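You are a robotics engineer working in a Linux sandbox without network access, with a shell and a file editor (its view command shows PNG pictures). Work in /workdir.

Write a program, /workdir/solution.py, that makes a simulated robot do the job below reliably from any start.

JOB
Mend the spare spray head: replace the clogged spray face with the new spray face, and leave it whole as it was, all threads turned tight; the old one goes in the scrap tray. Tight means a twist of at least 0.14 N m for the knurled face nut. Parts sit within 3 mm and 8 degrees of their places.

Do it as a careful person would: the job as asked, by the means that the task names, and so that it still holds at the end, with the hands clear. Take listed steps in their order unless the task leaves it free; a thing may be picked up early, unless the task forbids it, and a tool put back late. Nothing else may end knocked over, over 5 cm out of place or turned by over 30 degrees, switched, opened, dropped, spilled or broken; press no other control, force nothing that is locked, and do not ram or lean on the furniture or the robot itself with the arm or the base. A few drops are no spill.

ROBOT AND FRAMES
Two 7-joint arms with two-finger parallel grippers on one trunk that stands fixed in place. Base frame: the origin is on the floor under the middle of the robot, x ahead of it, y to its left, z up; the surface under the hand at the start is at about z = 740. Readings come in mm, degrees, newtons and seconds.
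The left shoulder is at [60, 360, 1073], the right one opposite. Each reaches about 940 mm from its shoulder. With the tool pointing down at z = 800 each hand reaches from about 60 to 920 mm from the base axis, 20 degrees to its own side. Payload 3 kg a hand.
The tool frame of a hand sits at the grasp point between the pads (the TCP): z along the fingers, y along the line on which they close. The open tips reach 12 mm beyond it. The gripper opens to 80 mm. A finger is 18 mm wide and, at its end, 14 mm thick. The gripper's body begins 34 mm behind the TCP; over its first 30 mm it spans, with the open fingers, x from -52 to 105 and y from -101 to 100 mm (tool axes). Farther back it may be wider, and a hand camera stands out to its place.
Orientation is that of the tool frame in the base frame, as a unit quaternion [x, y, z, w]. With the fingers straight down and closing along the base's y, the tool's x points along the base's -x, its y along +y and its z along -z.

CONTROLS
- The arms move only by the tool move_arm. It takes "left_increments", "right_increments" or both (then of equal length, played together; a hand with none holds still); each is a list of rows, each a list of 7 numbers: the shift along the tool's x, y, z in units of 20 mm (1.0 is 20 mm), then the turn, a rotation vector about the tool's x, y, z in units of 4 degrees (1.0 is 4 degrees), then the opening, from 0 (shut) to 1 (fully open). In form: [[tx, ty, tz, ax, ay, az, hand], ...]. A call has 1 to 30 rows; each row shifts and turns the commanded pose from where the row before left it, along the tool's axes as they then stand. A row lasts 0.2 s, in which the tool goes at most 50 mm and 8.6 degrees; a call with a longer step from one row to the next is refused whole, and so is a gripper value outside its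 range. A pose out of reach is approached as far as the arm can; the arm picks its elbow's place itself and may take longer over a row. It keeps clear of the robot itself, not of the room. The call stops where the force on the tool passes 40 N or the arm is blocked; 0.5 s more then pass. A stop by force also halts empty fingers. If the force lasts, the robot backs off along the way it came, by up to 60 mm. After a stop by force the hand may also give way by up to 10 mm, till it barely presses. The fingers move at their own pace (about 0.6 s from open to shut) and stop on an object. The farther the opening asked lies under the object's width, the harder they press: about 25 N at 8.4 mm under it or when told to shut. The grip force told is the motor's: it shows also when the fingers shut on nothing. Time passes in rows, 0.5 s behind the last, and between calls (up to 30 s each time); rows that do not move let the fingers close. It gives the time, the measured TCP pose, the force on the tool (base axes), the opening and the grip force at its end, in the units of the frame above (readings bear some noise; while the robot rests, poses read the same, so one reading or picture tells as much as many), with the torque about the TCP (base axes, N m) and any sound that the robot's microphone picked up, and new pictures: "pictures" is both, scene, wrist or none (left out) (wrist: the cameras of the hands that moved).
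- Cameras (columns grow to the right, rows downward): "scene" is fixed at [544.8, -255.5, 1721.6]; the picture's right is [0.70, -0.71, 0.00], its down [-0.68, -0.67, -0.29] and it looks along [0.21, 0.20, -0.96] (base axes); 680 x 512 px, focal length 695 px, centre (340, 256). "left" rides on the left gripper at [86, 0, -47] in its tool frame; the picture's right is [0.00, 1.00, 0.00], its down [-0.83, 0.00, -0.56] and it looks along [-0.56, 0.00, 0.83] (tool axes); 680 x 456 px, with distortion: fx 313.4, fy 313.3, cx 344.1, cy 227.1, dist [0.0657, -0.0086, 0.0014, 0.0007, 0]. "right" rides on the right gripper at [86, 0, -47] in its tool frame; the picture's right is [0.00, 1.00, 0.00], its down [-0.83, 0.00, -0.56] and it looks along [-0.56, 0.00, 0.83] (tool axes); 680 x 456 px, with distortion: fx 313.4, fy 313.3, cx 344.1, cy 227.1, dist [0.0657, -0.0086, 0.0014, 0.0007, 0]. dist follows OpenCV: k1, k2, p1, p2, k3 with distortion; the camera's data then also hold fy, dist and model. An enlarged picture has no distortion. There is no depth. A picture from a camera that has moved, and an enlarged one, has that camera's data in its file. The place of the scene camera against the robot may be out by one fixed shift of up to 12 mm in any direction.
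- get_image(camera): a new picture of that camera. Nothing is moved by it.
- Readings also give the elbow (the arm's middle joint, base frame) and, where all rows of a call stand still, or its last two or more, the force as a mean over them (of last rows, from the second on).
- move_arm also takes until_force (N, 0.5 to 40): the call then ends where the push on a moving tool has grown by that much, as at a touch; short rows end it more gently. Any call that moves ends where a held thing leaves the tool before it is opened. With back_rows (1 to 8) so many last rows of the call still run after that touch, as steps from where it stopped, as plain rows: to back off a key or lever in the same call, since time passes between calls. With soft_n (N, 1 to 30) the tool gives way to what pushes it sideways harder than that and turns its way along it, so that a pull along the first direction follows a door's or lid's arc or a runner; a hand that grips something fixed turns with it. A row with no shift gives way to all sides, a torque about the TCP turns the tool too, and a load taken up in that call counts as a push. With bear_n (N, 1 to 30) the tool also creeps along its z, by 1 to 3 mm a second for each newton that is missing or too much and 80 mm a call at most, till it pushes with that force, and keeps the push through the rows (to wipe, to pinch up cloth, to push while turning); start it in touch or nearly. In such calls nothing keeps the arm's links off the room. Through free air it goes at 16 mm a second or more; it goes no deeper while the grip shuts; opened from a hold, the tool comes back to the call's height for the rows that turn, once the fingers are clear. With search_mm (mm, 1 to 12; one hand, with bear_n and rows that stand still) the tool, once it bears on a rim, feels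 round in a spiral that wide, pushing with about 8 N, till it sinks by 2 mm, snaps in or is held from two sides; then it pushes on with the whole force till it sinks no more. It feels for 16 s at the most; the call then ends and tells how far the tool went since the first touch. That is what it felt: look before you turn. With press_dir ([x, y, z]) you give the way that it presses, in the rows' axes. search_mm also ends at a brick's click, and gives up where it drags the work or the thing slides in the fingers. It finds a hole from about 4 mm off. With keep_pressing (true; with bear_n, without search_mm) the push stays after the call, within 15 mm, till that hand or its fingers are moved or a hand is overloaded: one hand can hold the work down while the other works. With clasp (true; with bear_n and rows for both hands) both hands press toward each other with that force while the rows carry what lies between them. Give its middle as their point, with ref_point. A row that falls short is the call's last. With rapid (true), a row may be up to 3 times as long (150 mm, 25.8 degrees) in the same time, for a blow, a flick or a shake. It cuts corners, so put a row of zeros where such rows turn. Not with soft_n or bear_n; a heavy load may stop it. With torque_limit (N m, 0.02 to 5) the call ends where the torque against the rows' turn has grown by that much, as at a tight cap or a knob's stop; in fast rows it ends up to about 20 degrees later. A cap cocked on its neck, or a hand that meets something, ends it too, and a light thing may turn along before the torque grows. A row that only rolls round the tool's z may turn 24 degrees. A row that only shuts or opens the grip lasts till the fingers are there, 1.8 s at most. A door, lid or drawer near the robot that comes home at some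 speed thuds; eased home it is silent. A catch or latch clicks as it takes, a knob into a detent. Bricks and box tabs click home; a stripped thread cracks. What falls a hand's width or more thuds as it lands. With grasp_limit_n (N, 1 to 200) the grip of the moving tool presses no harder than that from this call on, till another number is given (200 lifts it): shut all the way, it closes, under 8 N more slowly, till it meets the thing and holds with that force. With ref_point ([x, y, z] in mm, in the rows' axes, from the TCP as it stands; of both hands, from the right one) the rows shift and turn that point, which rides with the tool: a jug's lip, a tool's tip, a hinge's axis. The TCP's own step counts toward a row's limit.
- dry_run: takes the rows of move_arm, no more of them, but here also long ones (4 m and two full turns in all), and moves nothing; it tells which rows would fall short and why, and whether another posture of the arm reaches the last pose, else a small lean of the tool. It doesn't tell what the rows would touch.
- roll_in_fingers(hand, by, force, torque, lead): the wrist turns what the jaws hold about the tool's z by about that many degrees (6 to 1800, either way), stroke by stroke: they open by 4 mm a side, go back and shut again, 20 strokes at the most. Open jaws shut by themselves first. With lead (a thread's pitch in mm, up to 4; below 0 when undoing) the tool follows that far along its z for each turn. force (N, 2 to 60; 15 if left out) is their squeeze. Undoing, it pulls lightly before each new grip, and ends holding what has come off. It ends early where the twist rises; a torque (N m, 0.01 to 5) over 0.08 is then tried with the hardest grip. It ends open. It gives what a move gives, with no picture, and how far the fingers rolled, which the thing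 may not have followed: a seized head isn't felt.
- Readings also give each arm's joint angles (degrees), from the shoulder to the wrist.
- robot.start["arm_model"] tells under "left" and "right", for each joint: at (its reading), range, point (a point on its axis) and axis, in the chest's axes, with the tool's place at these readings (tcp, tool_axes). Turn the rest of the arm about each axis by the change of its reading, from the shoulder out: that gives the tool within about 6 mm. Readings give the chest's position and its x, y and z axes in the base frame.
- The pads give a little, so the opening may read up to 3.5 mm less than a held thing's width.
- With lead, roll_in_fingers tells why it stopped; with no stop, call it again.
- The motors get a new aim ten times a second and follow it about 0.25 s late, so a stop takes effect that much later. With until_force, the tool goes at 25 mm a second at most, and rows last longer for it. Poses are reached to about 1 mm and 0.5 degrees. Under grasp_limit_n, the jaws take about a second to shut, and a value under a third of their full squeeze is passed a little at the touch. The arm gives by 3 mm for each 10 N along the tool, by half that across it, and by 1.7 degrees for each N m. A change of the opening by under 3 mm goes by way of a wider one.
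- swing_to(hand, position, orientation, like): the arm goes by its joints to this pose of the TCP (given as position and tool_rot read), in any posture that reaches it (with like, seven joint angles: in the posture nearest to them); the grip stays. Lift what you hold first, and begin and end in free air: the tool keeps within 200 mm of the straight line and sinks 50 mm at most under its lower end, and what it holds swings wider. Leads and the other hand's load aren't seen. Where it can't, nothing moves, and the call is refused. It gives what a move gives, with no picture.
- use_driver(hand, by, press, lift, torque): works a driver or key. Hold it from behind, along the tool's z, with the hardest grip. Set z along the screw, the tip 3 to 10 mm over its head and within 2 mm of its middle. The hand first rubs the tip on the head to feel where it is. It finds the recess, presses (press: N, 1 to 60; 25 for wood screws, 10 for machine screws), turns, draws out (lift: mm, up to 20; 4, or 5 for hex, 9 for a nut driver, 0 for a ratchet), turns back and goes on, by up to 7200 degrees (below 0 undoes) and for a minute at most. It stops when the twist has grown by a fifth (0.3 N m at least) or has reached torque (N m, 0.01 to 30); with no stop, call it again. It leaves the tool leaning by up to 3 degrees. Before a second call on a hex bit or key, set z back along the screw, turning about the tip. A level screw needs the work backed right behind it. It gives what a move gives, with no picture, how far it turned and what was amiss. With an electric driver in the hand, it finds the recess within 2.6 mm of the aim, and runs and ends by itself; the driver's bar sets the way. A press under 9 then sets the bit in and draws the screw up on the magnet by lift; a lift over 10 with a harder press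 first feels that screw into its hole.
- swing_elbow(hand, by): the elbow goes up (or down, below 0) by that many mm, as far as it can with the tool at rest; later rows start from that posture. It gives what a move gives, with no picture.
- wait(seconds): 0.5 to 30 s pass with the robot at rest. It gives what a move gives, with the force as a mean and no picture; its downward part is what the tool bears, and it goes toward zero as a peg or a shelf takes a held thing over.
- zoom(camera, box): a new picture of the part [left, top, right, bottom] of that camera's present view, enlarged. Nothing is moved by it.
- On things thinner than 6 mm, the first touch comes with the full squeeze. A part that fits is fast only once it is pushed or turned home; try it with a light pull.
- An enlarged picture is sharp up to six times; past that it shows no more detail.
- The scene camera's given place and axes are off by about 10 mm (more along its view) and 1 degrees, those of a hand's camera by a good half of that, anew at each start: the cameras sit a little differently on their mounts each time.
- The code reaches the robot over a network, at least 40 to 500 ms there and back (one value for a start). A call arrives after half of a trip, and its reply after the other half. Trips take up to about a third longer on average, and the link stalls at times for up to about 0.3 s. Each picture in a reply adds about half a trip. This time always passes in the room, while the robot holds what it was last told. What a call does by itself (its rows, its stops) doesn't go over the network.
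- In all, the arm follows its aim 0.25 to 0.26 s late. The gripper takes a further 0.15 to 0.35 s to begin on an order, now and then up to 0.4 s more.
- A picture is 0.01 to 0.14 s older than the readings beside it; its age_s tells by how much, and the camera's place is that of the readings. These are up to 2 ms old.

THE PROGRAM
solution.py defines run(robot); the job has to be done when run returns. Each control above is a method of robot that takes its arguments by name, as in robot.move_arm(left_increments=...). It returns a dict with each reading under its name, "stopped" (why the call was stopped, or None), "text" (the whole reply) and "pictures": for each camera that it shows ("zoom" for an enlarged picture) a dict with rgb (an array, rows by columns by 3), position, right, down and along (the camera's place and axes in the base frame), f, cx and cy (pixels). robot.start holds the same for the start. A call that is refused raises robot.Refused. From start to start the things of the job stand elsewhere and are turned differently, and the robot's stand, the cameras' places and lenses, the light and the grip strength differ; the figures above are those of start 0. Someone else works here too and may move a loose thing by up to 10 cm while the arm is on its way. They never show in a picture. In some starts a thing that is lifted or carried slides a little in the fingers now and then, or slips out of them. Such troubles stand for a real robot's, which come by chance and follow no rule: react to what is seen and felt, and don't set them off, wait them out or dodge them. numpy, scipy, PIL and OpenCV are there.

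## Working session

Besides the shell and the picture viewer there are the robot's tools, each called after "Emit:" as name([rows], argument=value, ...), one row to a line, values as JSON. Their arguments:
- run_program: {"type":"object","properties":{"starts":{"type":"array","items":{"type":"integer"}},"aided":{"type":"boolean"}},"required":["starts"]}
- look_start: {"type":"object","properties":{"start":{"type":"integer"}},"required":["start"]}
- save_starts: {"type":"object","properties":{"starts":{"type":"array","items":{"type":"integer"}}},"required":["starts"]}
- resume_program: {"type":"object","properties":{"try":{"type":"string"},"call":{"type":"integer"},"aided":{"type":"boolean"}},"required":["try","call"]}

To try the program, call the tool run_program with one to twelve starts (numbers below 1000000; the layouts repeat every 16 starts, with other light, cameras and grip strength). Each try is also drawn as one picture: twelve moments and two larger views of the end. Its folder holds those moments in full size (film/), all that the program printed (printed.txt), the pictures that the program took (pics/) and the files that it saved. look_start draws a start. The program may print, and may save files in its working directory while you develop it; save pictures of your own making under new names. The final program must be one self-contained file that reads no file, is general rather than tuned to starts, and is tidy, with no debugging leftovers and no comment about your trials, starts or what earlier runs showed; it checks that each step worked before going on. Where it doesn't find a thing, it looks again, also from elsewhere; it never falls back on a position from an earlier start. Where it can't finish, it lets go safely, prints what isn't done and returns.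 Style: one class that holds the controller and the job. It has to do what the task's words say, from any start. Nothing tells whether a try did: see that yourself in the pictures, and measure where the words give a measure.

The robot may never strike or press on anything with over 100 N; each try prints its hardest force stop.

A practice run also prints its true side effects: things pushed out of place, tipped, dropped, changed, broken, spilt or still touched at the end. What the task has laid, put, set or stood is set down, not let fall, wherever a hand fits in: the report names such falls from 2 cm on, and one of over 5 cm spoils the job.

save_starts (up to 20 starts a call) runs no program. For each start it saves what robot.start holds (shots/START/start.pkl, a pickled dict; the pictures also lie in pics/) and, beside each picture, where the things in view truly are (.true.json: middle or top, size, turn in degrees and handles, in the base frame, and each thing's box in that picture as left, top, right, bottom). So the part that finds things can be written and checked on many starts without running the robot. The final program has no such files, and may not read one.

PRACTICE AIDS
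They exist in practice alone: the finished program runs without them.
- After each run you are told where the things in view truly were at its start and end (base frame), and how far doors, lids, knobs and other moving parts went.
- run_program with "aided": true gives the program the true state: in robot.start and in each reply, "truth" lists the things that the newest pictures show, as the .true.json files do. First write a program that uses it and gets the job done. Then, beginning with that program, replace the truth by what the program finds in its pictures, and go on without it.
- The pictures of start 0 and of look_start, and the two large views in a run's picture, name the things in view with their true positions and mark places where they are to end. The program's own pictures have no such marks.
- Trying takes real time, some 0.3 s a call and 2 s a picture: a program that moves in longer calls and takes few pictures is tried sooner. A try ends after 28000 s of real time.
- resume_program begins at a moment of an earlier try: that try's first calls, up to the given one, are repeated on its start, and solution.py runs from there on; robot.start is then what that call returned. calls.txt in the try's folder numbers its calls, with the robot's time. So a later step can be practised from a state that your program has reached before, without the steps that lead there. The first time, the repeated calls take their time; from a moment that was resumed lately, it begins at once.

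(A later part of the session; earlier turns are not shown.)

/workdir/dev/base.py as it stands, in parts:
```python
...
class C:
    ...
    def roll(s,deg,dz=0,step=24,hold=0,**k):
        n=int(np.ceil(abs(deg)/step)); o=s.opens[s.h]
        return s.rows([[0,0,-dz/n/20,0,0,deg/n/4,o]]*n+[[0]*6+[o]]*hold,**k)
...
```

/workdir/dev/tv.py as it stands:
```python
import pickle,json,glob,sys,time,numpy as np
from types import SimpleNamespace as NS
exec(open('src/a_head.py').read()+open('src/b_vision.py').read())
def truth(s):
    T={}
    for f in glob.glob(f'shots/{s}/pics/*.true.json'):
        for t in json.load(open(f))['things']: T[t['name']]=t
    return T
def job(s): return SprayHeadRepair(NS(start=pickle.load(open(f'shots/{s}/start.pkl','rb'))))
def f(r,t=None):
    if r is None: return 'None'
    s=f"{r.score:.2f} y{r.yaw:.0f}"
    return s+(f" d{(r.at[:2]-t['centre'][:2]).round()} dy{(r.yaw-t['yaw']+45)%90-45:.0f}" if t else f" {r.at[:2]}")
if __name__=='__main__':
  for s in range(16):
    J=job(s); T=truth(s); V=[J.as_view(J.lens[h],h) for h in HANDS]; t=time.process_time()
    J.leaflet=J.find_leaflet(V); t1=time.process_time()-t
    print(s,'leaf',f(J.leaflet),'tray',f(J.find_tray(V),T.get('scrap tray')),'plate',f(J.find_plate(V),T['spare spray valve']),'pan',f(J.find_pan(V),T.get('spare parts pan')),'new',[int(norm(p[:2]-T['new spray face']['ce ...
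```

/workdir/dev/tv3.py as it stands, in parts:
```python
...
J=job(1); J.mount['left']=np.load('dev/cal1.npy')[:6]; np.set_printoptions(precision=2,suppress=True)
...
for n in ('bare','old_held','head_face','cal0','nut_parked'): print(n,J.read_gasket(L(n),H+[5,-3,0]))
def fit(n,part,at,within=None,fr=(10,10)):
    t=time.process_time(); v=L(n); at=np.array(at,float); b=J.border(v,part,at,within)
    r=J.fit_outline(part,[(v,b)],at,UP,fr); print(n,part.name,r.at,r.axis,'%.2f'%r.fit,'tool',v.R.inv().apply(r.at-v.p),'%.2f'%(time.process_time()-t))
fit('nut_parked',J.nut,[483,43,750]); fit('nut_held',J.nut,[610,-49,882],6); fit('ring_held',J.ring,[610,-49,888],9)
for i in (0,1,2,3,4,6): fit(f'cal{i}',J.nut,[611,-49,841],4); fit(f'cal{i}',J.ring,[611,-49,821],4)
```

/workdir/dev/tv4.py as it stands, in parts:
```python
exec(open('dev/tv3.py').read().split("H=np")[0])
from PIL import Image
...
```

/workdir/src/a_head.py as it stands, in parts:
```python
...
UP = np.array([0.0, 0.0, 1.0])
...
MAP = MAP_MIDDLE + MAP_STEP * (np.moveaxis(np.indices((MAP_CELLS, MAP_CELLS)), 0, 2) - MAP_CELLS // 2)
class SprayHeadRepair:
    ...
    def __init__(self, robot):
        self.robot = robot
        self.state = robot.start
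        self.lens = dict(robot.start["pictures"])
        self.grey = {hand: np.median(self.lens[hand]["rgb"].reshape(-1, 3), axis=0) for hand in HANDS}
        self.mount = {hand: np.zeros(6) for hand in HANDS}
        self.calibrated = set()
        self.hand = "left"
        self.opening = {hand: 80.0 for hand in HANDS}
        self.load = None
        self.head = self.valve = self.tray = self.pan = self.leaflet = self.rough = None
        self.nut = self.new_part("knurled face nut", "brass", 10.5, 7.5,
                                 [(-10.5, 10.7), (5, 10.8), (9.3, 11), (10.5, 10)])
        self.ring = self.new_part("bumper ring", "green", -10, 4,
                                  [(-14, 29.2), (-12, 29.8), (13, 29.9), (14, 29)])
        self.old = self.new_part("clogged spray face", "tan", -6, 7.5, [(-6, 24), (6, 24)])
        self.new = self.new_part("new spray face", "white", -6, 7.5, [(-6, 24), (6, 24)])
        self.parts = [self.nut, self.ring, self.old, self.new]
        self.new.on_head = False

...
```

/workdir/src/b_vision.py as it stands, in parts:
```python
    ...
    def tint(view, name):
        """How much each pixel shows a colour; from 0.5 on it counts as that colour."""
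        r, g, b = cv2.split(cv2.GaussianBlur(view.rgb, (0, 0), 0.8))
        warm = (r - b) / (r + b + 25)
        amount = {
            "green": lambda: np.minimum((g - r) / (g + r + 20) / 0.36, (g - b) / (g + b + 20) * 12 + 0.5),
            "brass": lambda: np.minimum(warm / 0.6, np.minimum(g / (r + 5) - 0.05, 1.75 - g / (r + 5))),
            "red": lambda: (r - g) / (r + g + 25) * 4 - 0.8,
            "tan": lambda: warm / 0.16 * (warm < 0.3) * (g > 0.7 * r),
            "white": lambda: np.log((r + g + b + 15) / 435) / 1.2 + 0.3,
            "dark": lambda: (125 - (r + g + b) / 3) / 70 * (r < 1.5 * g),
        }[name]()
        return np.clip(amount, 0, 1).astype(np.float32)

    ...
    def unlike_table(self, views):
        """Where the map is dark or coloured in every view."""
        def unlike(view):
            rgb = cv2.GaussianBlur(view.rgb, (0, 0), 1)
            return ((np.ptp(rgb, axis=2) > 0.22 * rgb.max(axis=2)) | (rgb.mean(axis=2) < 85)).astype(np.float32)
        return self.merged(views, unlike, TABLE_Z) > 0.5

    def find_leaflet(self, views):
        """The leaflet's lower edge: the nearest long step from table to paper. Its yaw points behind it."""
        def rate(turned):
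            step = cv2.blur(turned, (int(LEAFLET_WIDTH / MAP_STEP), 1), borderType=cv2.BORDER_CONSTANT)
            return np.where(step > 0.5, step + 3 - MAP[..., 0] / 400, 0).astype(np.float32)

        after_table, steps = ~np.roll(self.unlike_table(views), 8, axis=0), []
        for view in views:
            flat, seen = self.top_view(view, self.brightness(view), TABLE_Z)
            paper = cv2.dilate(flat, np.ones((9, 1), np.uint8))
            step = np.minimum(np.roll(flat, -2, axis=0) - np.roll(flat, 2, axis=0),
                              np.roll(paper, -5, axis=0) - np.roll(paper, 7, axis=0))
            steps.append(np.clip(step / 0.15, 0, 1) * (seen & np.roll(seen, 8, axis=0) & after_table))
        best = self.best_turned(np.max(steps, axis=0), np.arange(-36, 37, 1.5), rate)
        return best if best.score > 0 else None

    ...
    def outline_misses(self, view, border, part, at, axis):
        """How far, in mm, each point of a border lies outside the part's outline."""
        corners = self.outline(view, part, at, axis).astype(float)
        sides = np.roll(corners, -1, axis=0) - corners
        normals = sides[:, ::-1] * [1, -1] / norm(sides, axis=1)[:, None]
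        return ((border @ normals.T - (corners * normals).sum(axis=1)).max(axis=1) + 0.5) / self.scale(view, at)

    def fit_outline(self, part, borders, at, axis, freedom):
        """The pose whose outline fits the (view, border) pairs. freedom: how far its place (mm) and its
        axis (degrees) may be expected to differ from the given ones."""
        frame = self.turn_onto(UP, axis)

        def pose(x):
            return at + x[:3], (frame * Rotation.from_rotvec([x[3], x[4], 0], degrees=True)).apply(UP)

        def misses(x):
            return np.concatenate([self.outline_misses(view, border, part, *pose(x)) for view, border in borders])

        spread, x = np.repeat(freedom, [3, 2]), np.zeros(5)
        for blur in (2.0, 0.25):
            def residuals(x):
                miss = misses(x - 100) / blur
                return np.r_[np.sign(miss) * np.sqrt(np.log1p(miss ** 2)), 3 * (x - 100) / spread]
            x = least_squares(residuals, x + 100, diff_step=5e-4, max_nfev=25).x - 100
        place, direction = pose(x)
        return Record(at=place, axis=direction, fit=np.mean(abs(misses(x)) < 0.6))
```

View /tmp/a.png

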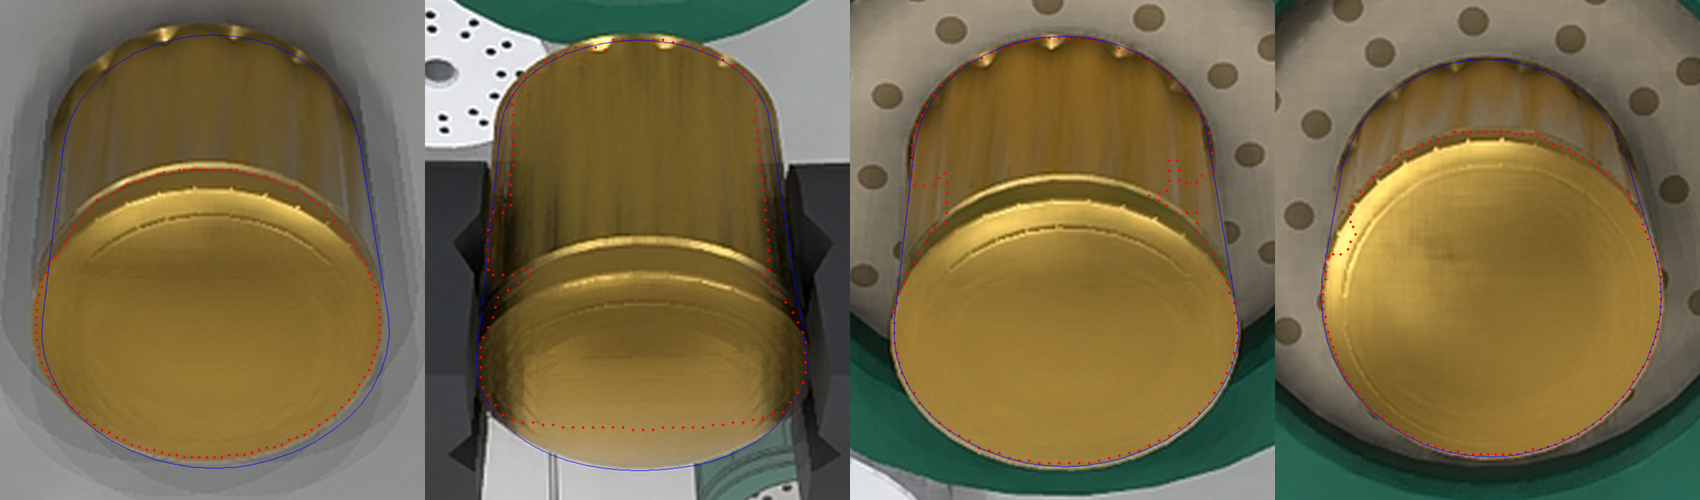

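```bash
cd /workdir; python3 - <<'EOF'
s=open('src/b_vision.py').read()
s=s.replace('''"brass": lambda: np.minimum(warm / 0.6, np.minimum(g / (r + 5) - 0.05, 1.75 - g / (r + 5))),''','''"brass": lambda: warm / 0.2 * (g > 0.6 * r) * (g < 1.15 * r),''')
s=s.replace('''        warm = (r - b) / (r + b + 25)
''','''        warm = (r - b) / (r + b + 25)
        warm -= np.clip(np.median(warm[::4, ::4]), -0.05, 0.05)
''')
a=s.index('    def fit_outline')
s=s[:a]+'''    def fit_outline(self, part, borders, at, frame, freedom):
        """The pose whose outline fits the (view, border) pairs, from a guess whose axis is the frame's z.
        freedom: how far it may be off along the frame's axes, and about its x and y."""
        def pose(x):
            return at + frame.apply(x[:3]), (frame * Rotation.from_rotvec([x[3], x[4], 0], degrees=True)).apply(UP)

        def misses(x):
            return np.concatenate([self.outline_misses(view, border, part, *pose(x)) for view, border in borders]) - x[5]

        def residuals(x, blur):
            miss = misses(x - 100) / blur
            return np.r_[np.sign(miss) * np.sqrt(np.log1p(miss ** 2)), 3 * (x - 100) / np.r_[freedom, 0.1]]

        x = np.zeros(6)
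        for blur in (2.0, 0.25):
            x = least_squares(residuals, x + 100, args=(blur,), diff_step=5e-4, max_nfev=25).x - 100
        place, direction = pose(x)
        return Record(at=place, axis=direction, fit=np.mean(abs(misses(x)) < 0.6))

'''
s=s.replace("step + 3 - MAP[..., 0] / 400","step + 3 - MAP[..., 0] / 800")
s=s.replace('''        after_table, steps = ~np.roll(self.unlike_table(views), 8, axis=0), []
''','''        unlike = cv2.dilate(self.unlike_table(views).astype(np.uint8), np.ones((11, 1), np.uint8))
        after_table, steps = np.roll(unlike, 10, axis=0) == 0, []
''')
open('src/b_vision.py','w').write(s)
s=open('src/a_head.py').read()
s=s.replace("[(-10.5, 10.7), (5, 10.8), (9.3, 11), (10.5, 10)]","[(-10.5, 10.8), (5, 10.9), (9.1, 11), (10.5, 9.8)]").replace("[(-14, 29.2), (-12, 29.8), (13, 29.9), (14, 29)]","[(-14, 29.7), (10, 30), (12.5, 29.7), (14, 28.6)]")
open('src/a_head.py','w').write(s)
s=open('dev/tv3.py').read()
s=s.replace("at,UP,fr)","at,Rotation.identity(),fr)").replace("fr=(10,10)","fr=(5,5,5,10,10)").replace("fit(f'cal{i}',J.nut,[611,-49,841],4); ","")
open('dev/tv3.py','w').write(s)
EOF
python3 dev/tv.py | cut -c1-50; python3 dev/tv3.py | tail -9; python3 dev/tv4.py
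```

```text
0 leaf 2.25 y-8 [ 989.65188056 -128.90999996] tray
1 leaf 2.93 y6 [ 867.89188222 -143.23517684] tray 
2 leaf 2.52 y6 [956.71219839 159.7086322 ] tray 0.
3 leaf 2.89 y-3 [893.69166608 180.10979565] tray 0
4 leaf 2.88 y-8 [920.01185586 184.86422932] tray 0
5 leaf 2.83 y-6 [ 9.35226807e+02 -5.91134916e-01] 
6 leaf 2.93 y-14 [881.10382343  86.10113321] tray 
7 leaf 2.87 y-4 [902.45711603  74.34457727] tray 0
8 leaf 2.96 y4 [826.97774595  18.01810292] tray 0.
9 leaf 2.89 y-8 [898.35004994  96.93945372] tray 0
10 leaf 2.86 y0 [908.  46.] tray 0.76 y105 d[5. 7.
11 leaf 2.98 y-6 [811.3804463   26.50275799] tray 
12 leaf 2.84 y-2 [931.97285329  -4.07373736] tray 
13 leaf 2.88 y-3 [893.12308373 -98.24191839] tray 
14 leaf 2.48 y-8 [938.57994285  65.41873487] tray 
15 leaf 2.93 y9 [831.14178614 156.44114526] tray 0
nut_parked knurled face nut [478.51  39.44 751.83] [0.07 0.   1.  ] 0.94 tool [ 1.76 -1.06 58.08] 0.29
nut_held knurled face nut [608.13 -49.05 882.5 ] [0.09 0.01 1.  ] 1.00 tool [1.34 0.46 7.51] 0.37
ring_held bumper ring [609.58 -48.67 881.66] [ 0.04 -0.    1.  ] 0.90 tool [ 1.1  -0.14 11.74] 0.39
cal0 bumper ring [609.56 -48.72 819.47] [0.01 0.   1.  ] 0.99 tool [  1.14   0.41 139.73] 0.15
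cal1 bumper ring [609.7  -48.75 820.43] [ 0.01 -0.    1.  ] 0.97 tool [ 0.   -0.35 80.37] 0.28
cal2 bumper ring [610.04 -48.84 820.03] [0.01 0.01 1.  ] 0.89 tool [-0.56  0.83 80.37] 0.26
cal3 bumper ring [609.79 -48.69 820.36] [0.01 0.01 1.  ] 0.80 tool [ 1.1  -0.3  79.64] 0.18
cal4 bumper ring [610.24 -48.4  819.96] [0.01 0.01 1.  ] 0.66 tool [ 0.93  0.44 80.33] 0.24
cal6 bumper ring [609.83 -48.62 820.32] [0.01 0.01 1.  ] 0.85 tool [-36.09   0.45 104.54] 0.19
[[-10.395867875111454, 15.15485972760675], [5.0, 10.9], [9.036764574204136, 11.326154542669345], [10.546255399170947, 9.849150526578955]] 0.23092780721060935 0.6804029304029304
[[-14.132923337407325, 29.86420869092786], [10.028788699893173, 29.96496357788529], [12.572733335614126, 29.334525937296], [13.072378224744742, 29.182115918864703]] 0.1332577029736749 0.8011583011583011
```

View /tmp/a.png

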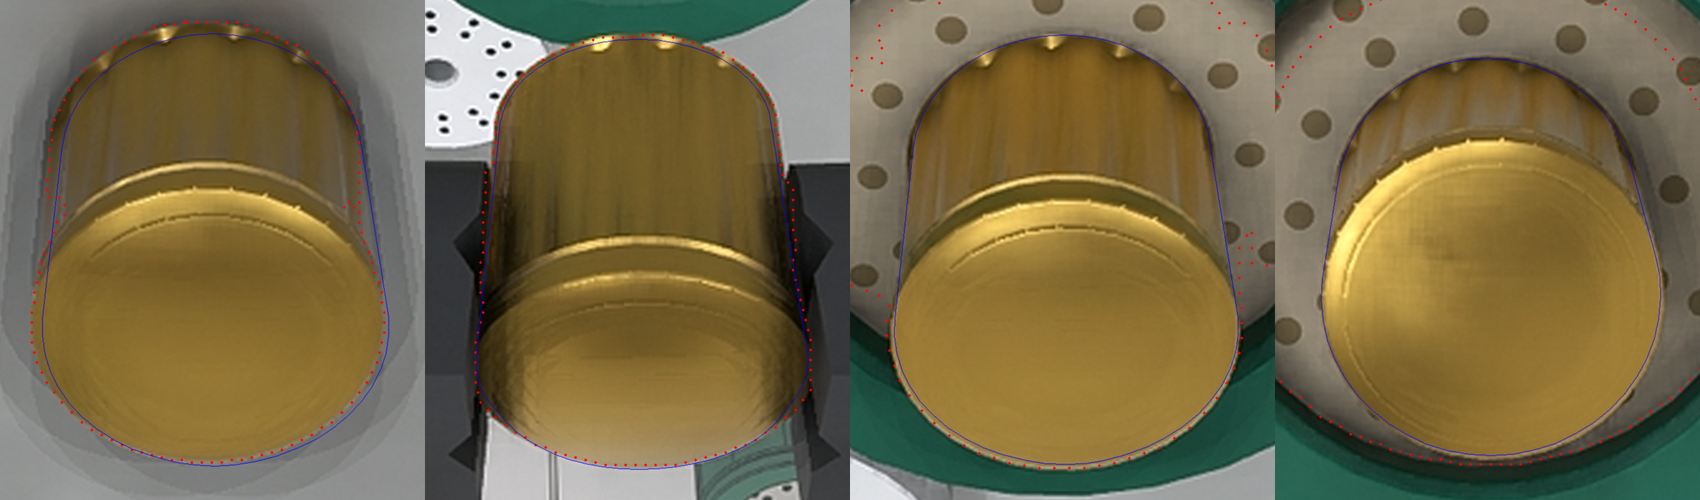

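```bash
cd /workdir && ls -la . src dev runs && cat src/a_head.py
```

```text
.:
total 40
drwxr-xr-x  8 agent agent 4096 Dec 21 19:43 .
drwxr-xr-x 22 root  root  4096 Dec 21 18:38 ..
drwxr-xr-x  2 agent agent 4096 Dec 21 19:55 dev
drwxr-xr-x  2 agent agent 4096 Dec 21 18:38 pics
drwxr-xr-x  8 agent agent 4096 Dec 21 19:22 runs
drwxr-xr-x 18 agent agent 4096 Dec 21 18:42 shots
-rw-r--r--  1 agent agent 6881 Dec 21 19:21 solution.py
drwxr-xr-x  2 agent agent 4096 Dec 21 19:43 src
drwxr-xr-x  3 agent agent 4096 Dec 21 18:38 start0

dev:
total 52
drwxr-xr-x 2 agent agent 4096 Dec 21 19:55 .
drwxr-xr-x 8 agent agent 4096 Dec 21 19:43 ..
-rw-r--r-- 1 agent agent 4117 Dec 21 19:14 base.py
-rw-r--r-- 1 agent agent  232 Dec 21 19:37 cal1.npy
-rw-r--r-- 1 agent agent 2808 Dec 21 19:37 geo.py
-rw-r--r-- 1 agent agent  425 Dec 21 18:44 mont.py
-rw-r--r-- 1 agent agent  915 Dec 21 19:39 ortho.py
-rw-r--r-- 1 agent agent 1292 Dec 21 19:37 ov.py
-rw-r--r-- 1 agent agent 1104 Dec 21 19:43 tv.py
-rw-r--r-- 1 agent agent  463 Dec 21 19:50 tv2.py
-rw-r--r-- 1 agent agent 1320 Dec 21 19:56 tv3.py
-rw-r--r-- 1 agent agent 1256 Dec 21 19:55 tv4.py

runs:
total 32
drwxr-xr-x 8 agent agent 4096 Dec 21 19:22 .
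drwxr-xr-x 8 agent agent 4096 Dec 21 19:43 ..
drwxr-xr-x 4 agent agent 4096 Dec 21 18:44 002_start2
drwxr-xr-x 4 agent agent 4096 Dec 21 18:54 003_start6
drwxr-xr-x 4 agent agent 4096 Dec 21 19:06 004_start6
drwxr-xr-x 3 agent agent 4096 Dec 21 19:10 005_start6
drwxr-xr-x 4 agent agent 4096 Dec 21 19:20 006_start1
drwxr-xr-x 4 agent agent 4096 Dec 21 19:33 007_start1

src:
total 36
drwxr-xr-x 2 agent agent  4096 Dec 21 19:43 .
drwxr-xr-x 8 agent agent  4096 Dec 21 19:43 ..
-rw-r--r-- 1 agent agent  4433 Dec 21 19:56 a_head.py
-rw-r--r-- 1 agent agent 18752 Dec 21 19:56 b_vision.py
"""Mend the spare spray head.

The nut and the bumper ring come off and are parked on the table, the clogged face goes in the scrap
tray, the new face goes on the stud, the ring is pushed home and the nut is turned tight.
Lengths are in mm and angles in degrees, in the base frame unless the tool frame is named.
"""
from itertools import product
from types import SimpleNamespace as Record

import cv2
import numpy as np
from numpy.linalg import norm
from scipy.optimize import least_squares
from scipy.spatial.transform import Rotation

UP = np.array([0.0, 0.0, 1.0])
DOWN = Rotation.from_quat([0, 1, 0, 0])
HANDS = ("left", "right")
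SIDE = {"left": 1, "right": -1}

# The robot.
TABLE_Z = 740.0
SHOULDER = np.array([60.0, 360.0, 1073.0])
WRIST_REACH, WRIST_BACK, WRIST_ASIDE = 708.0, 207.0, 88.0
WRIST_MIDDLE, WRIST_SPAN = -45.0, 150.0
CAMERA_AT = np.array([86.0, 0.0, -47.0])
CAMERA_AXES = np.array([[0, 1, 0], [-0.827, 0, -0.562], [-0.562, 0, 0.827]]).T
FINGER_TIP = 12.4

# The work. Heights on the head count from the top of a seated spray face.
FACE_TOP_Z = TABLE_Z + 90
STUD_TOP, GASKET = 12.0, -12.0
PITCH, THREAD = 1.0, 6.0
TIGHT = 0.22
HEAD_ON_PLATE = 40.0
PLATE, TRAY, PAN, LEAFLET_WIDTH = (180, 110), (140, 110), (170, 170), 420
HOLES = np.array([[r * np.cos(a), r * np.sin(a), 0]
                  for r in (13.6, 17.6) for a in np.radians(np.arange(0, 360, 30))])

# The map of the table top: its middle, its cells to a side, and their width.
MAP_MIDDLE, MAP_CELLS, MAP_STEP = np.array([700.0, 0.0]), 600, 2.0
MAP = MAP_MIDDLE + MAP_STEP * (np.moveaxis(np.indices((MAP_CELLS, MAP_CELLS)), 0, 2) - MAP_CELLS // 2)


class SprayHeadRepair:
    """The controller and the job. A step that fails for good raises RuntimeError."""

    def __init__(self, robot):
        self.robot = robot
        self.state = robot.start
        self.lens = dict(robot.start["pictures"])
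        self.grey = {hand: np.median(self.lens[hand]["rgb"].reshape(-1, 3), axis=0) for hand in HANDS}
        self.mount = {hand: np.zeros(6) for hand in HANDS}
        self.calibrated = set()
        self.hand = "left"
        self.opening = {hand: 80.0 for hand in HANDS}
        self.load = None
        self.head = self.valve = self.tray = self.pan = self.leaflet = self.rough = None
        self.nut = self.new_part("knurled face nut", "brass", 10.5, 7.5,
                                 [(-10.5, 10.8), (5, 10.9), (9.1, 11), (10.5, 9.8)])
        self.ring = self.new_part("bumper ring", "green", -10, 4,
                                  [(-14, 29.7), (10, 30), (12.5, 29.7), (14, 28.6)])
        self.old = self.new_part("clogged spray face", "tan", -6, 7.5, [(-6, 24), (6, 24)])
        self.new = self.new_part("new spray face", "white", -6, 7.5, [(-6, 24), (6, 24)])
        self.parts = [self.nut, self.ring, self.old, self.new]
        self.new.on_head = False

    @staticmethod
    def new_part(name, tint, seat, grip, profile):
        """A round part. seat: its middle's height on the head; grip: the TCP's height over its middle;
        profile: (height, radius) pairs from its middle."""
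        profile = np.array(profile, float)
        return Record(name=name, tint=tint, seat=seat, grip=grip, profile=profile, on_head=True,
                      half=profile[-1, 0], radius=round(profile[:, 1].max()), at=None, axis=UP)

    # ------------------------------------------------------------------ geometry

    @staticmethod
    def heading(angle):
        return np.array([np.cos(np.radians(angle)), np.sin(np.radians(angle)), 0.0])

    @staticmethod
    def spin(angle):
        return Rotation.from_euler("z", angle, degrees=True)

    @staticmethod
    def angle_between(a, b):
        return np.degrees(np.arctan2(norm(np.cross(a, b)), np.dot(a, b)))

    def turn_onto(self, a, b):
        """The least rotation that takes direction a to direction b."""
        axis = np.cross(a, b)
        axis = axis / norm(axis) if norm(axis) > 1e-9 else np.array([1.0, 0.0, 0.0])
        return Rotation.from_rotvec(axis * self.angle_between(a, b), degrees=True)

    def circles(self, profile, at, axis, count=48):
        """Points on the circles of a profile that is set at a place along an axis."""
        a = np.linspace(0, 2 * np.pi, count, endpoint=False)
        local = np.concatenate([np.c_[r * np.cos(a), r * np.sin(a), np.full(count, z)] for z, r in profile])
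        return at + self.turn_onto(UP, axis).apply(local)
```

```bash
cd /workdir && cat src/b_vision.py
```

```text
    # ------------------------------------------------------------------ pictures

    def as_view(self, picture, hand):
        """A picture without distortion, balanced so that the table is grey, with its camera's given pose."""
        rgb = picture["rgb"]
        if "dist" in picture:
            matrix = np.array([[picture["f"], 0, picture["cx"]], [0, picture["f"], picture["cy"]], [0, 0, 1]])
            maps = cv2.initUndistortRectifyMap(matrix, np.array(picture["dist"]), None, matrix, rgb.shape[1::-1],
                                               cv2.CV_32FC1)
            rgb = cv2.remap(rgb, *maps, cv2.INTER_LINEAR, borderMode=cv2.BORDER_REPLICATE)
        axes = np.array([picture["right"], picture["down"], picture["along"]]).T
        return Record(rgb=(rgb * (140 / self.grey[hand])).astype(np.float32), hand=hand, f=picture["f"],
                      open=self.opening[hand] > 70,
                      origin=np.array(picture["position"]), axes=Rotation.from_matrix(axes).as_matrix(),
                      middle=np.array([picture["cx"], picture["cy"]]))

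    def camera(self, view):
        """The camera's place and axes, corrected for the way it sits on its mount."""
        mount = self.mount[view.hand]
        return (view.origin + view.axes @ mount[:3],
                view.axes @ Rotation.from_rotvec(mount[3:], degrees=True).as_matrix())

    def project(self, view, points):
        origin, axes = self.camera(view)
        local = (points - origin) @ axes
        return view.middle + view.f * local[..., :2] / np.maximum(local[..., 2:], 1)

    def on_level(self, view, pixels, z):
        """Where the rays through these pixels meet the level plane at height z."""
        origin, axes = self.camera(view)
        rays = np.c_[(pixels - view.middle) / view.f, np.ones(len(pixels))] @ axes.T
        return origin + rays * ((z - origin[2]) / rays[:, 2])[:, None]

    def scale(self, view, point):
        """Pixels to the mm at a point."""
        origin, axes = self.camera(view)
        return view.f / max((point - origin) @ axes[:, 2], 30)

    def top_view(self, view, image, z, middle=MAP_MIDDLE, cells=MAP_CELLS, step=MAP_STEP):
        """The image laid on the level plane at z (rows along x, columns along y), and where it is seen."""
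        line = (np.arange(cells) - cells // 2) * step
        x, y = np.meshgrid(middle[0] + line, middle[1] + line, indexing="ij")
        pixels = self.project(view, np.dstack([x, y, np.full_like(x, z)])).astype(np.float32)
        seen = np.all((pixels > 2) & (pixels < np.array(image.shape[1::-1]) - 3), axis=2)
        across, down = np.moveaxis(pixels - view.middle, 2, 0) / view.f
        seen &= (down < 0.27) | (abs(across) < 0.28) if view.open else down < 0.1
        image = cv2.GaussianBlur(image, (0, 0), 0.4 * max(1, step * self.scale(view, np.r_[middle[:2], z])))
        flat = cv2.remap(image, pixels[..., 0], pixels[..., 1], cv2.INTER_LINEAR, borderMode=cv2.BORDER_REPLICATE)
        return flat, seen

    @staticmethod
    def tint(view, name):
        """How much each pixel shows a colour; from 0.5 on it counts as that colour."""
        r, g, b = cv2.split(cv2.GaussianBlur(view.rgb, (0, 0), 0.8))
        warm = (r - b) / (r + b + 25)
        warm -= np.clip(np.median(warm[::4, ::4]), -0.05, 0.05)
        amount = {
            "green": lambda: np.minimum((g - r) / (g + r + 20) / 0.36, (g - b) / (g + b + 20) * 12 + 0.5),
            "brass": lambda: warm / 0.2 * (g > 0.6 * r) * (g < 1.15 * r),
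            "red": lambda: (r - g) / (r + g + 25) * 4 - 0.8,
            "tan": lambda: warm / 0.16 * (warm < 0.3) * (g > 0.7 * r),
            "white": lambda: np.log((r + g + b + 15) / 435) / 1.2 + 0.3,
            "dark": lambda: (125 - (r + g + b) / 3) / 70 * (r < 1.5 * g),
        }[name]()
        return np.clip(amount, 0, 1).astype(np.float32)

    @staticmethod
    def brightness(view):
        return np.log(view.rgb.mean(axis=2) + 10)

    @staticmethod
    def kernel(shape, reach, yaw=0.0, step=MAP_STEP):
        """A filter from shape(u, v), with u along the yaw and v across it."""
        line = np.arange(-int(reach / step), int(reach / step) + 1) * step
        x, y = np.meshgrid(line, line, indexing="ij")
        c, s = np.cos(np.radians(yaw)), np.sin(np.radians(yaw))
        return shape(c * x + s * y, c * y - s * x).astype(np.float32)

    @staticmethod
    def mean_under(image, kernel):
        return cv2.filter2D(image, -1, kernel / kernel.sum(), borderType=cv2.BORDER_CONSTANT)

    # ------------------------------------------------------------------ finding things roughly

    def merged(self, views, feature, z):
        """The least of a feature over the views that see each place of the map."""
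        flats = [self.top_view(view, feature(view), z) for view in views]
        least = np.min([np.where(seen, flat, 2) for flat, seen in flats], axis=0)
        return least * (least < 2)

    def before_leaflet(self):
        """The part of the map on the robot's side of the leaflet's lower edge."""
        if self.leaflet is None:
            return np.ones((MAP_CELLS, MAP_CELLS), bool)
        offset = MAP - self.leaflet.at[:2]
        behind, aside = offset @ self.heading(self.leaflet.yaw)[:2], offset @ self.heading(self.leaflet.yaw + 90)[:2]
        return (behind < -4) | (abs(aside) > LEAFLET_WIDTH / 2 + 30 + behind)

    @staticmethod
    def best_turned(image, yaws, rate):
        """Turns the map by each yaw, so that its rows run along it, and gives the best place by rate(map)."""
        best = None
        for yaw in yaws:
            turn = cv2.getRotationMatrix2D((MAP_CELLS // 2,) * 2, float(yaw), 1)
            score = rate(cv2.warpAffine(image, turn, image.shape[:2], flags=cv2.INTER_LINEAR | cv2.WARP_INVERSE_MAP))
            _, most, _, cell = cv2.minMaxLoc(score)
            if best is None or most > best.score:
                column, row = turn @ (*cell, 1)
                best = Record(score=most, yaw=yaw, at=np.r_[MAP[0, 0] + MAP_STEP * np.array([row, column]), TABLE_Z])
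        return best

    def best_rectangle(self, image, size, inner, outer, least):
        """The rectangle whose inner band has most of a feature and whose outer band has least; or None.
        A band is a range of distances from the outline, below 0 inside it."""
        def band_mean(turned, band):
            boxes = [[int((side + 2 * grow) / MAP_STEP) | 1 for side in size[::-1]] for grow in band]
            low, high = (cv2.boxFilter(turned, -1, box, normalize=False, borderType=cv2.BORDER_CONSTANT)
                         for box in boxes)
            return (high - low) / float(np.prod(boxes[1]) - np.prod(boxes[0]))

        best = self.best_turned((image * self.before_leaflet()).astype(np.float32),
                                range(0, 90 if size[0] == size[1] else 180, 3),
                                lambda turned: band_mean(turned, inner) - band_mean(turned, outer))
        return best if best.score > least else None

    def find_tray(self, views):
        red = self.merged(views, lambda view: self.tint(view, "red"), TABLE_Z + 20)
        return self.best_rectangle(red, TRAY, (-40, 0), (4, 20), 0.5)

    def find_plate(self, views):
        def dark(view):
            return np.maximum(self.tint(view, "dark"), self.tint(view, "green"))
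        return self.best_rectangle(self.merged(views, dark, TABLE_Z + 10), PLATE, (-16, 0), (0, 16), 0.3)

    def edges(self, view, z):
        """Sharp changes of brightness on the map."""
        flat, seen = self.top_view(view, self.brightness(view), z)
        slope = np.hypot(cv2.Sobel(flat, -1, 1, 0), cv2.Sobel(flat, -1, 0, 1)) / 8
        return np.minimum(slope / 0.06, 1), seen

    def find_pan(self, views):
        found = [self.best_rectangle(np.multiply(*self.edges(view, TABLE_Z + 12)), PAN, (-6, 2), (-40, -20), 0.45)
                 for view in views]
        return max(filter(None, found), key=lambda pan: pan.score, default=None)

    def unlike_table(self, views):
        """Where the map is dark or coloured in every view."""
        def unlike(view):
            rgb = cv2.GaussianBlur(view.rgb, (0, 0), 1)
            return ((np.ptp(rgb, axis=2) > 0.22 * rgb.max(axis=2)) | (rgb.mean(axis=2) < 85)).astype(np.float32)
        return self.merged(views, unlike, TABLE_Z) > 0.5

    def find_leaflet(self, views):
        """The leaflet's lower edge: the nearest long step from table to paper. Its yaw points behind it."""
        def rate(turned):
            step = cv2.blur(turned, (int(LEAFLET_WIDTH / MAP_STEP), 1), borderType=cv2.BORDER_CONSTANT)
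            return np.where(step > 0.5, step + 3 - MAP[..., 0] / 800, 0).astype(np.float32)

        unlike = cv2.dilate(self.unlike_table(views).astype(np.uint8), np.ones((11, 1), np.uint8))
        after_table, steps = np.roll(unlike, 10, axis=0) == 0, []
        for view in views:
            flat, seen = self.top_view(view, self.brightness(view), TABLE_Z)
            paper = cv2.dilate(flat, np.ones((9, 1), np.uint8))
            step = np.minimum(np.roll(flat, -2, axis=0) - np.roll(flat, 2, axis=0),
                              np.roll(paper, -5, axis=0) - np.roll(paper, 7, axis=0))
            steps.append(np.clip(step / 0.15, 0, 1) * (seen & np.roll(seen, 8, axis=0) & after_table))
        best = self.best_turned(np.max(steps, axis=0), np.arange(-36, 37, 1.5), rate)
        return best if best.score > 0 else None

    def find_rough(self, views):
        """Where the map is not known to be plain table."""
        smooth = np.any([seen & (cv2.blur(edges, (5, 5)) < 0.6)
                         for edges, seen in (self.edges(view, TABLE_Z) for view in views)], axis=0)
        rough = ~smooth | self.unlike_table(views) | ~self.before_leaflet()
        return cv2.morphologyEx(rough.astype(np.uint8), cv2.MORPH_OPEN, np.ones((5, 5), np.uint8)) > 0

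    def likely_places(self, part, views, count=4):
        """Places on the table where something has the part's colour and size, the likeliest first."""
        z = TABLE_Z + (2 * part.half if part.tint in ("white", "tan") else part.half)
        radius = np.hypot(part.radius, part.half / 2)
        distance = self.kernel(np.hypot, radius + 12)
        around = self.kernel(lambda u, v: np.arctan2(u, v), radius + 12)
        score = np.full((MAP_CELLS, MAP_CELLS), -1, np.float32)
        for view in views:
            flat, seen = self.top_view(view, self.tint(view, part.tint), z)
            contrasts = []
            for middle in np.arange(0, 2 * np.pi, np.pi / 3):
                sector = np.cos(around - middle) > 0.85
                inside = sector & (distance > 0.35 * radius) & (distance < radius - 2)
                outside = sector & (distance > radius + 2) & (distance < radius + 12)
                contrasts.append(self.mean_under(flat, inside.astype(np.float32))
                                 - self.mean_under(flat, outside.astype(np.float32)))
            score = np.maximum(score, np.sort(contrasts, axis=0)[:3].mean(axis=0) * seen)
        score[~self.before_leaflet()] = -1
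        places = []
        while len(places) < count and score.max() > 0.03:
            place = MAP[np.unravel_index(score.argmax(), score.shape)]
            places.append(np.r_[place, TABLE_Z + part.half])
            score[norm(MAP - place, axis=2) < 45] = -1
        return places

    # ------------------------------------------------------------------ measuring things finely

    def dark_dots(self, view, near):
        """The middles of the dark dots that are as large as a face's holes would be at a place."""
        scale = self.scale(view, near)
        grey = cv2.GaussianBlur(view.rgb.mean(axis=2), (0, 0), 0.2 * scale)
        size = int(3.6 * scale) | 1
        filled = cv2.morphologyEx(grey, cv2.MORPH_CLOSE, cv2.getStructuringElement(cv2.MORPH_ELLIPSE, (size, size)))
        depth = (filled - grey) / (filled + 10)
        deepest = cv2.dilate(depth, np.ones((size // 2 | 1,) * 2, np.uint8))
        _, _, stats, middles = cv2.connectedComponentsWithStats((depth > np.maximum(0.07, deepest / 2)).astype(np.uint8))
        area, box = stats[:, 4] / scale ** 2, stats[:, 2:4] / scale
        return middles[(area > 0.8) & (area < 6) & (box.max(axis=1) < 3.4) & (area > 0.5 * box.prod(axis=1))]

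    @staticmethod
    def hole_places(pose):
        return pose[:3] + Rotation.from_rotvec(pose[3:]).apply(HOLES)

    def read_holes(self, view, near):
        """The pose of a face's top from its holes, which stand in pairs on twelve spokes; or None."""
        dots = self.dark_dots(view, near)
        flat = self.on_level(view, dots, near[2])
        gaps = norm(flat[:, None] - flat, axis=2)
        inner, outer = np.nonzero((gaps > 2.3) & (gaps < 5.6))
        hubs = flat[inner] - 3.4 * (flat[outer] - flat[inner])
        scale, found = self.scale(view, near), []
        free = np.ones(len(hubs), bool)
        while free.sum() >= 4 and len(found) < 3:
            close = (norm(hubs[:, None] - hubs, axis=2) < 2.5) & free & free[:, None]
            pairs = close[close.sum(axis=1).argmax()]
            if pairs.sum() < 4:
                break
            free &= ~pairs
            hub = hubs[pairs].mean(axis=0)
            spokes = np.arctan2(*(flat[outer[pairs]] - hub)[:, 1::-1].T)
            phase = np.angle(np.exp(12j * spokes).sum()) / 12
            index = np.round((spokes - phase) / np.radians(30)).astype(int) % 12
            index, pixels = np.r_[index, index + 12], dots[np.r_[inner[pairs], outer[pairs]]]
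            pose = np.r_[hub, 0, 0, phase]
            for _ in range(2):
                pose = least_squares(lambda x: (self.project(view, self.hole_places(x)[index]) - pixels).ravel() / scale,
                                     pose, loss="cauchy", f_scale=0.15, x_scale="jac").x
                misses = norm(self.project(view, self.hole_places(pose))[:, None] - dots, axis=2) / scale
                index = np.nonzero(misses.min(axis=1) < 0.35)[0]
                pixels = dots[misses.argmin(axis=1)[index]]
                if len(index) < 10:
                    break
            else:
                found.append(Record(at=pose[:3], axis=Rotation.from_rotvec(pose[3:]).apply(UP), pose=pose,
                                    index=index, pixels=pixels, view=view))
                found[-1].tint = self.face_tint(found[-1])
        return min(found, key=lambda face: norm(face.at - near), default=None)

    def sample(self, view, image, points):
        pixels = self.project(view, points).astype(np.float32)[None]
        return cv2.remap(image, pixels[..., 0], pixels[..., 1], cv2.INTER_LINEAR, borderMode=cv2.BORDER_REPLICATE)[0]

    def face_tint(self, face):
        """A new face has black holes in white; a clogged one has pale holes in tan."""
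        holes = self.hole_places(face.pose)[face.index]
        between = face.at + Rotation.from_rotvec(face.axis * np.radians(15)).apply(holes - face.at)
        grey = face.view.rgb.mean(axis=2)
        contrast = np.median(self.sample(face.view, grey, holes) / (self.sample(face.view, grey, between) + 1))
        return "white" if contrast < 0.45 else "tan"

    def read_gasket(self, view, near):
        """The bare head's place from its black gasket, as the top of a seated face; or None."""
        step, cells = 0.25, 320
        flat, _ = self.top_view(view, view.rgb.mean(axis=2), near[2] + GASKET, near, cells, step)
        radius = self.kernel(np.hypot, 24, step=step)
        gasket = (radius > 17.6) & (radius < 22.4)
        beside = (radius > 15.5) & (radius < 23.8) & ~gasket
        weights = (gasket / gasket.sum() - beside / beside.sum()).astype(np.float32)
        score = cv2.filter2D(np.clip((115 - flat) / 45, 0, 1), -1, weights, borderType=cv2.BORDER_CONSTANT)
        cell = np.array(np.unravel_index(score.argmax(), score.shape))
        return near + np.r_[(cell - cells // 2) * step, 0] if score.max() > 0.45 else None

    def outline(self, view, part, at, axis):
        return cv2.convexHull(self.project(view, self.circles(part.profile, at, axis)).astype(np.float32))[:, 0]

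    def border(self, view, part, near, within=None):
        """Points on the border of the patch of the part's colour that lies nearest to a place; or None."""
        scale = self.scale(view, near)
        mask = (self.tint(view, part.tint) > 0.5).astype(np.uint8)
        if within is not None:
            gate = cv2.fillConvexPoly(np.zeros_like(mask), np.round(self.outline(view, part, near, part.axis)).astype(np.int32), 1)
            mask &= cv2.distanceTransform(1 - gate, cv2.DIST_L2, 3) < within * scale
        mask = cv2.morphologyEx(mask, cv2.MORPH_OPEN, np.ones((int(1.5 * scale) | 1,) * 2, np.uint8))
        patches = [patch[:, 0] for patch in cv2.findContours(mask, cv2.RETR_EXTERNAL, cv2.CHAIN_APPROX_NONE)[0]
                   if cv2.contourArea(patch) > 1.5 * part.radius * part.half * scale ** 2]
        if not patches:
            return None
        points = min(patches, key=lambda patch: norm(patch.mean(axis=0) - self.project(view, near)))
        points = points[np.all((points > 1) & (points < np.array(mask.shape[::-1]) - 2), axis=1)]
        return points[::max(1, len(points) // 120)].astype(float) if len(points) > 40 else None

    def outline_misses(self, view, border, part, at, axis):
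        """How far, in mm, each point of a border lies outside the part's outline."""
        corners = self.outline(view, part, at, axis).astype(float)
        sides = np.roll(corners, -1, axis=0) - corners
        normals = sides[:, ::-1] * [1, -1] / norm(sides, axis=1)[:, None]
        return ((border @ normals.T - (corners * normals).sum(axis=1)).max(axis=1) + 0.5) / self.scale(view, at)

    def fit_outline(self, part, borders, at, frame, freedom):
        """The pose whose outline fits the (view, border) pairs, from a guess whose axis is the frame's z.
        freedom: how far it may be off along the frame's axes, and about its x and y."""
        def pose(x):
            return at + frame.apply(x[:3]), (frame * Rotation.from_rotvec([x[3], x[4], 0], degrees=True)).apply(UP)

        def misses(x):
            return np.concatenate([self.outline_misses(view, border, part, *pose(x)) for view, border in borders]) - x[5]

        def residuals(x, blur):
            miss = misses(x - 100) / blur
            return np.r_[np.sign(miss) * np.sqrt(np.log1p(miss ** 2)), 3 * (x - 100) / np.r_[freedom, 0.1]]

        x = np.zeros(6)
        for blur in (2.0, 0.25):
            x = least_squares(residuals, x + 100, args=(blur,), diff_step=5e-4, max_nfev=25).x - 100
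        place, direction = pose(x)
        return Record(at=place, axis=direction, fit=np.mean(abs(misses(x)) < 0.6))
```

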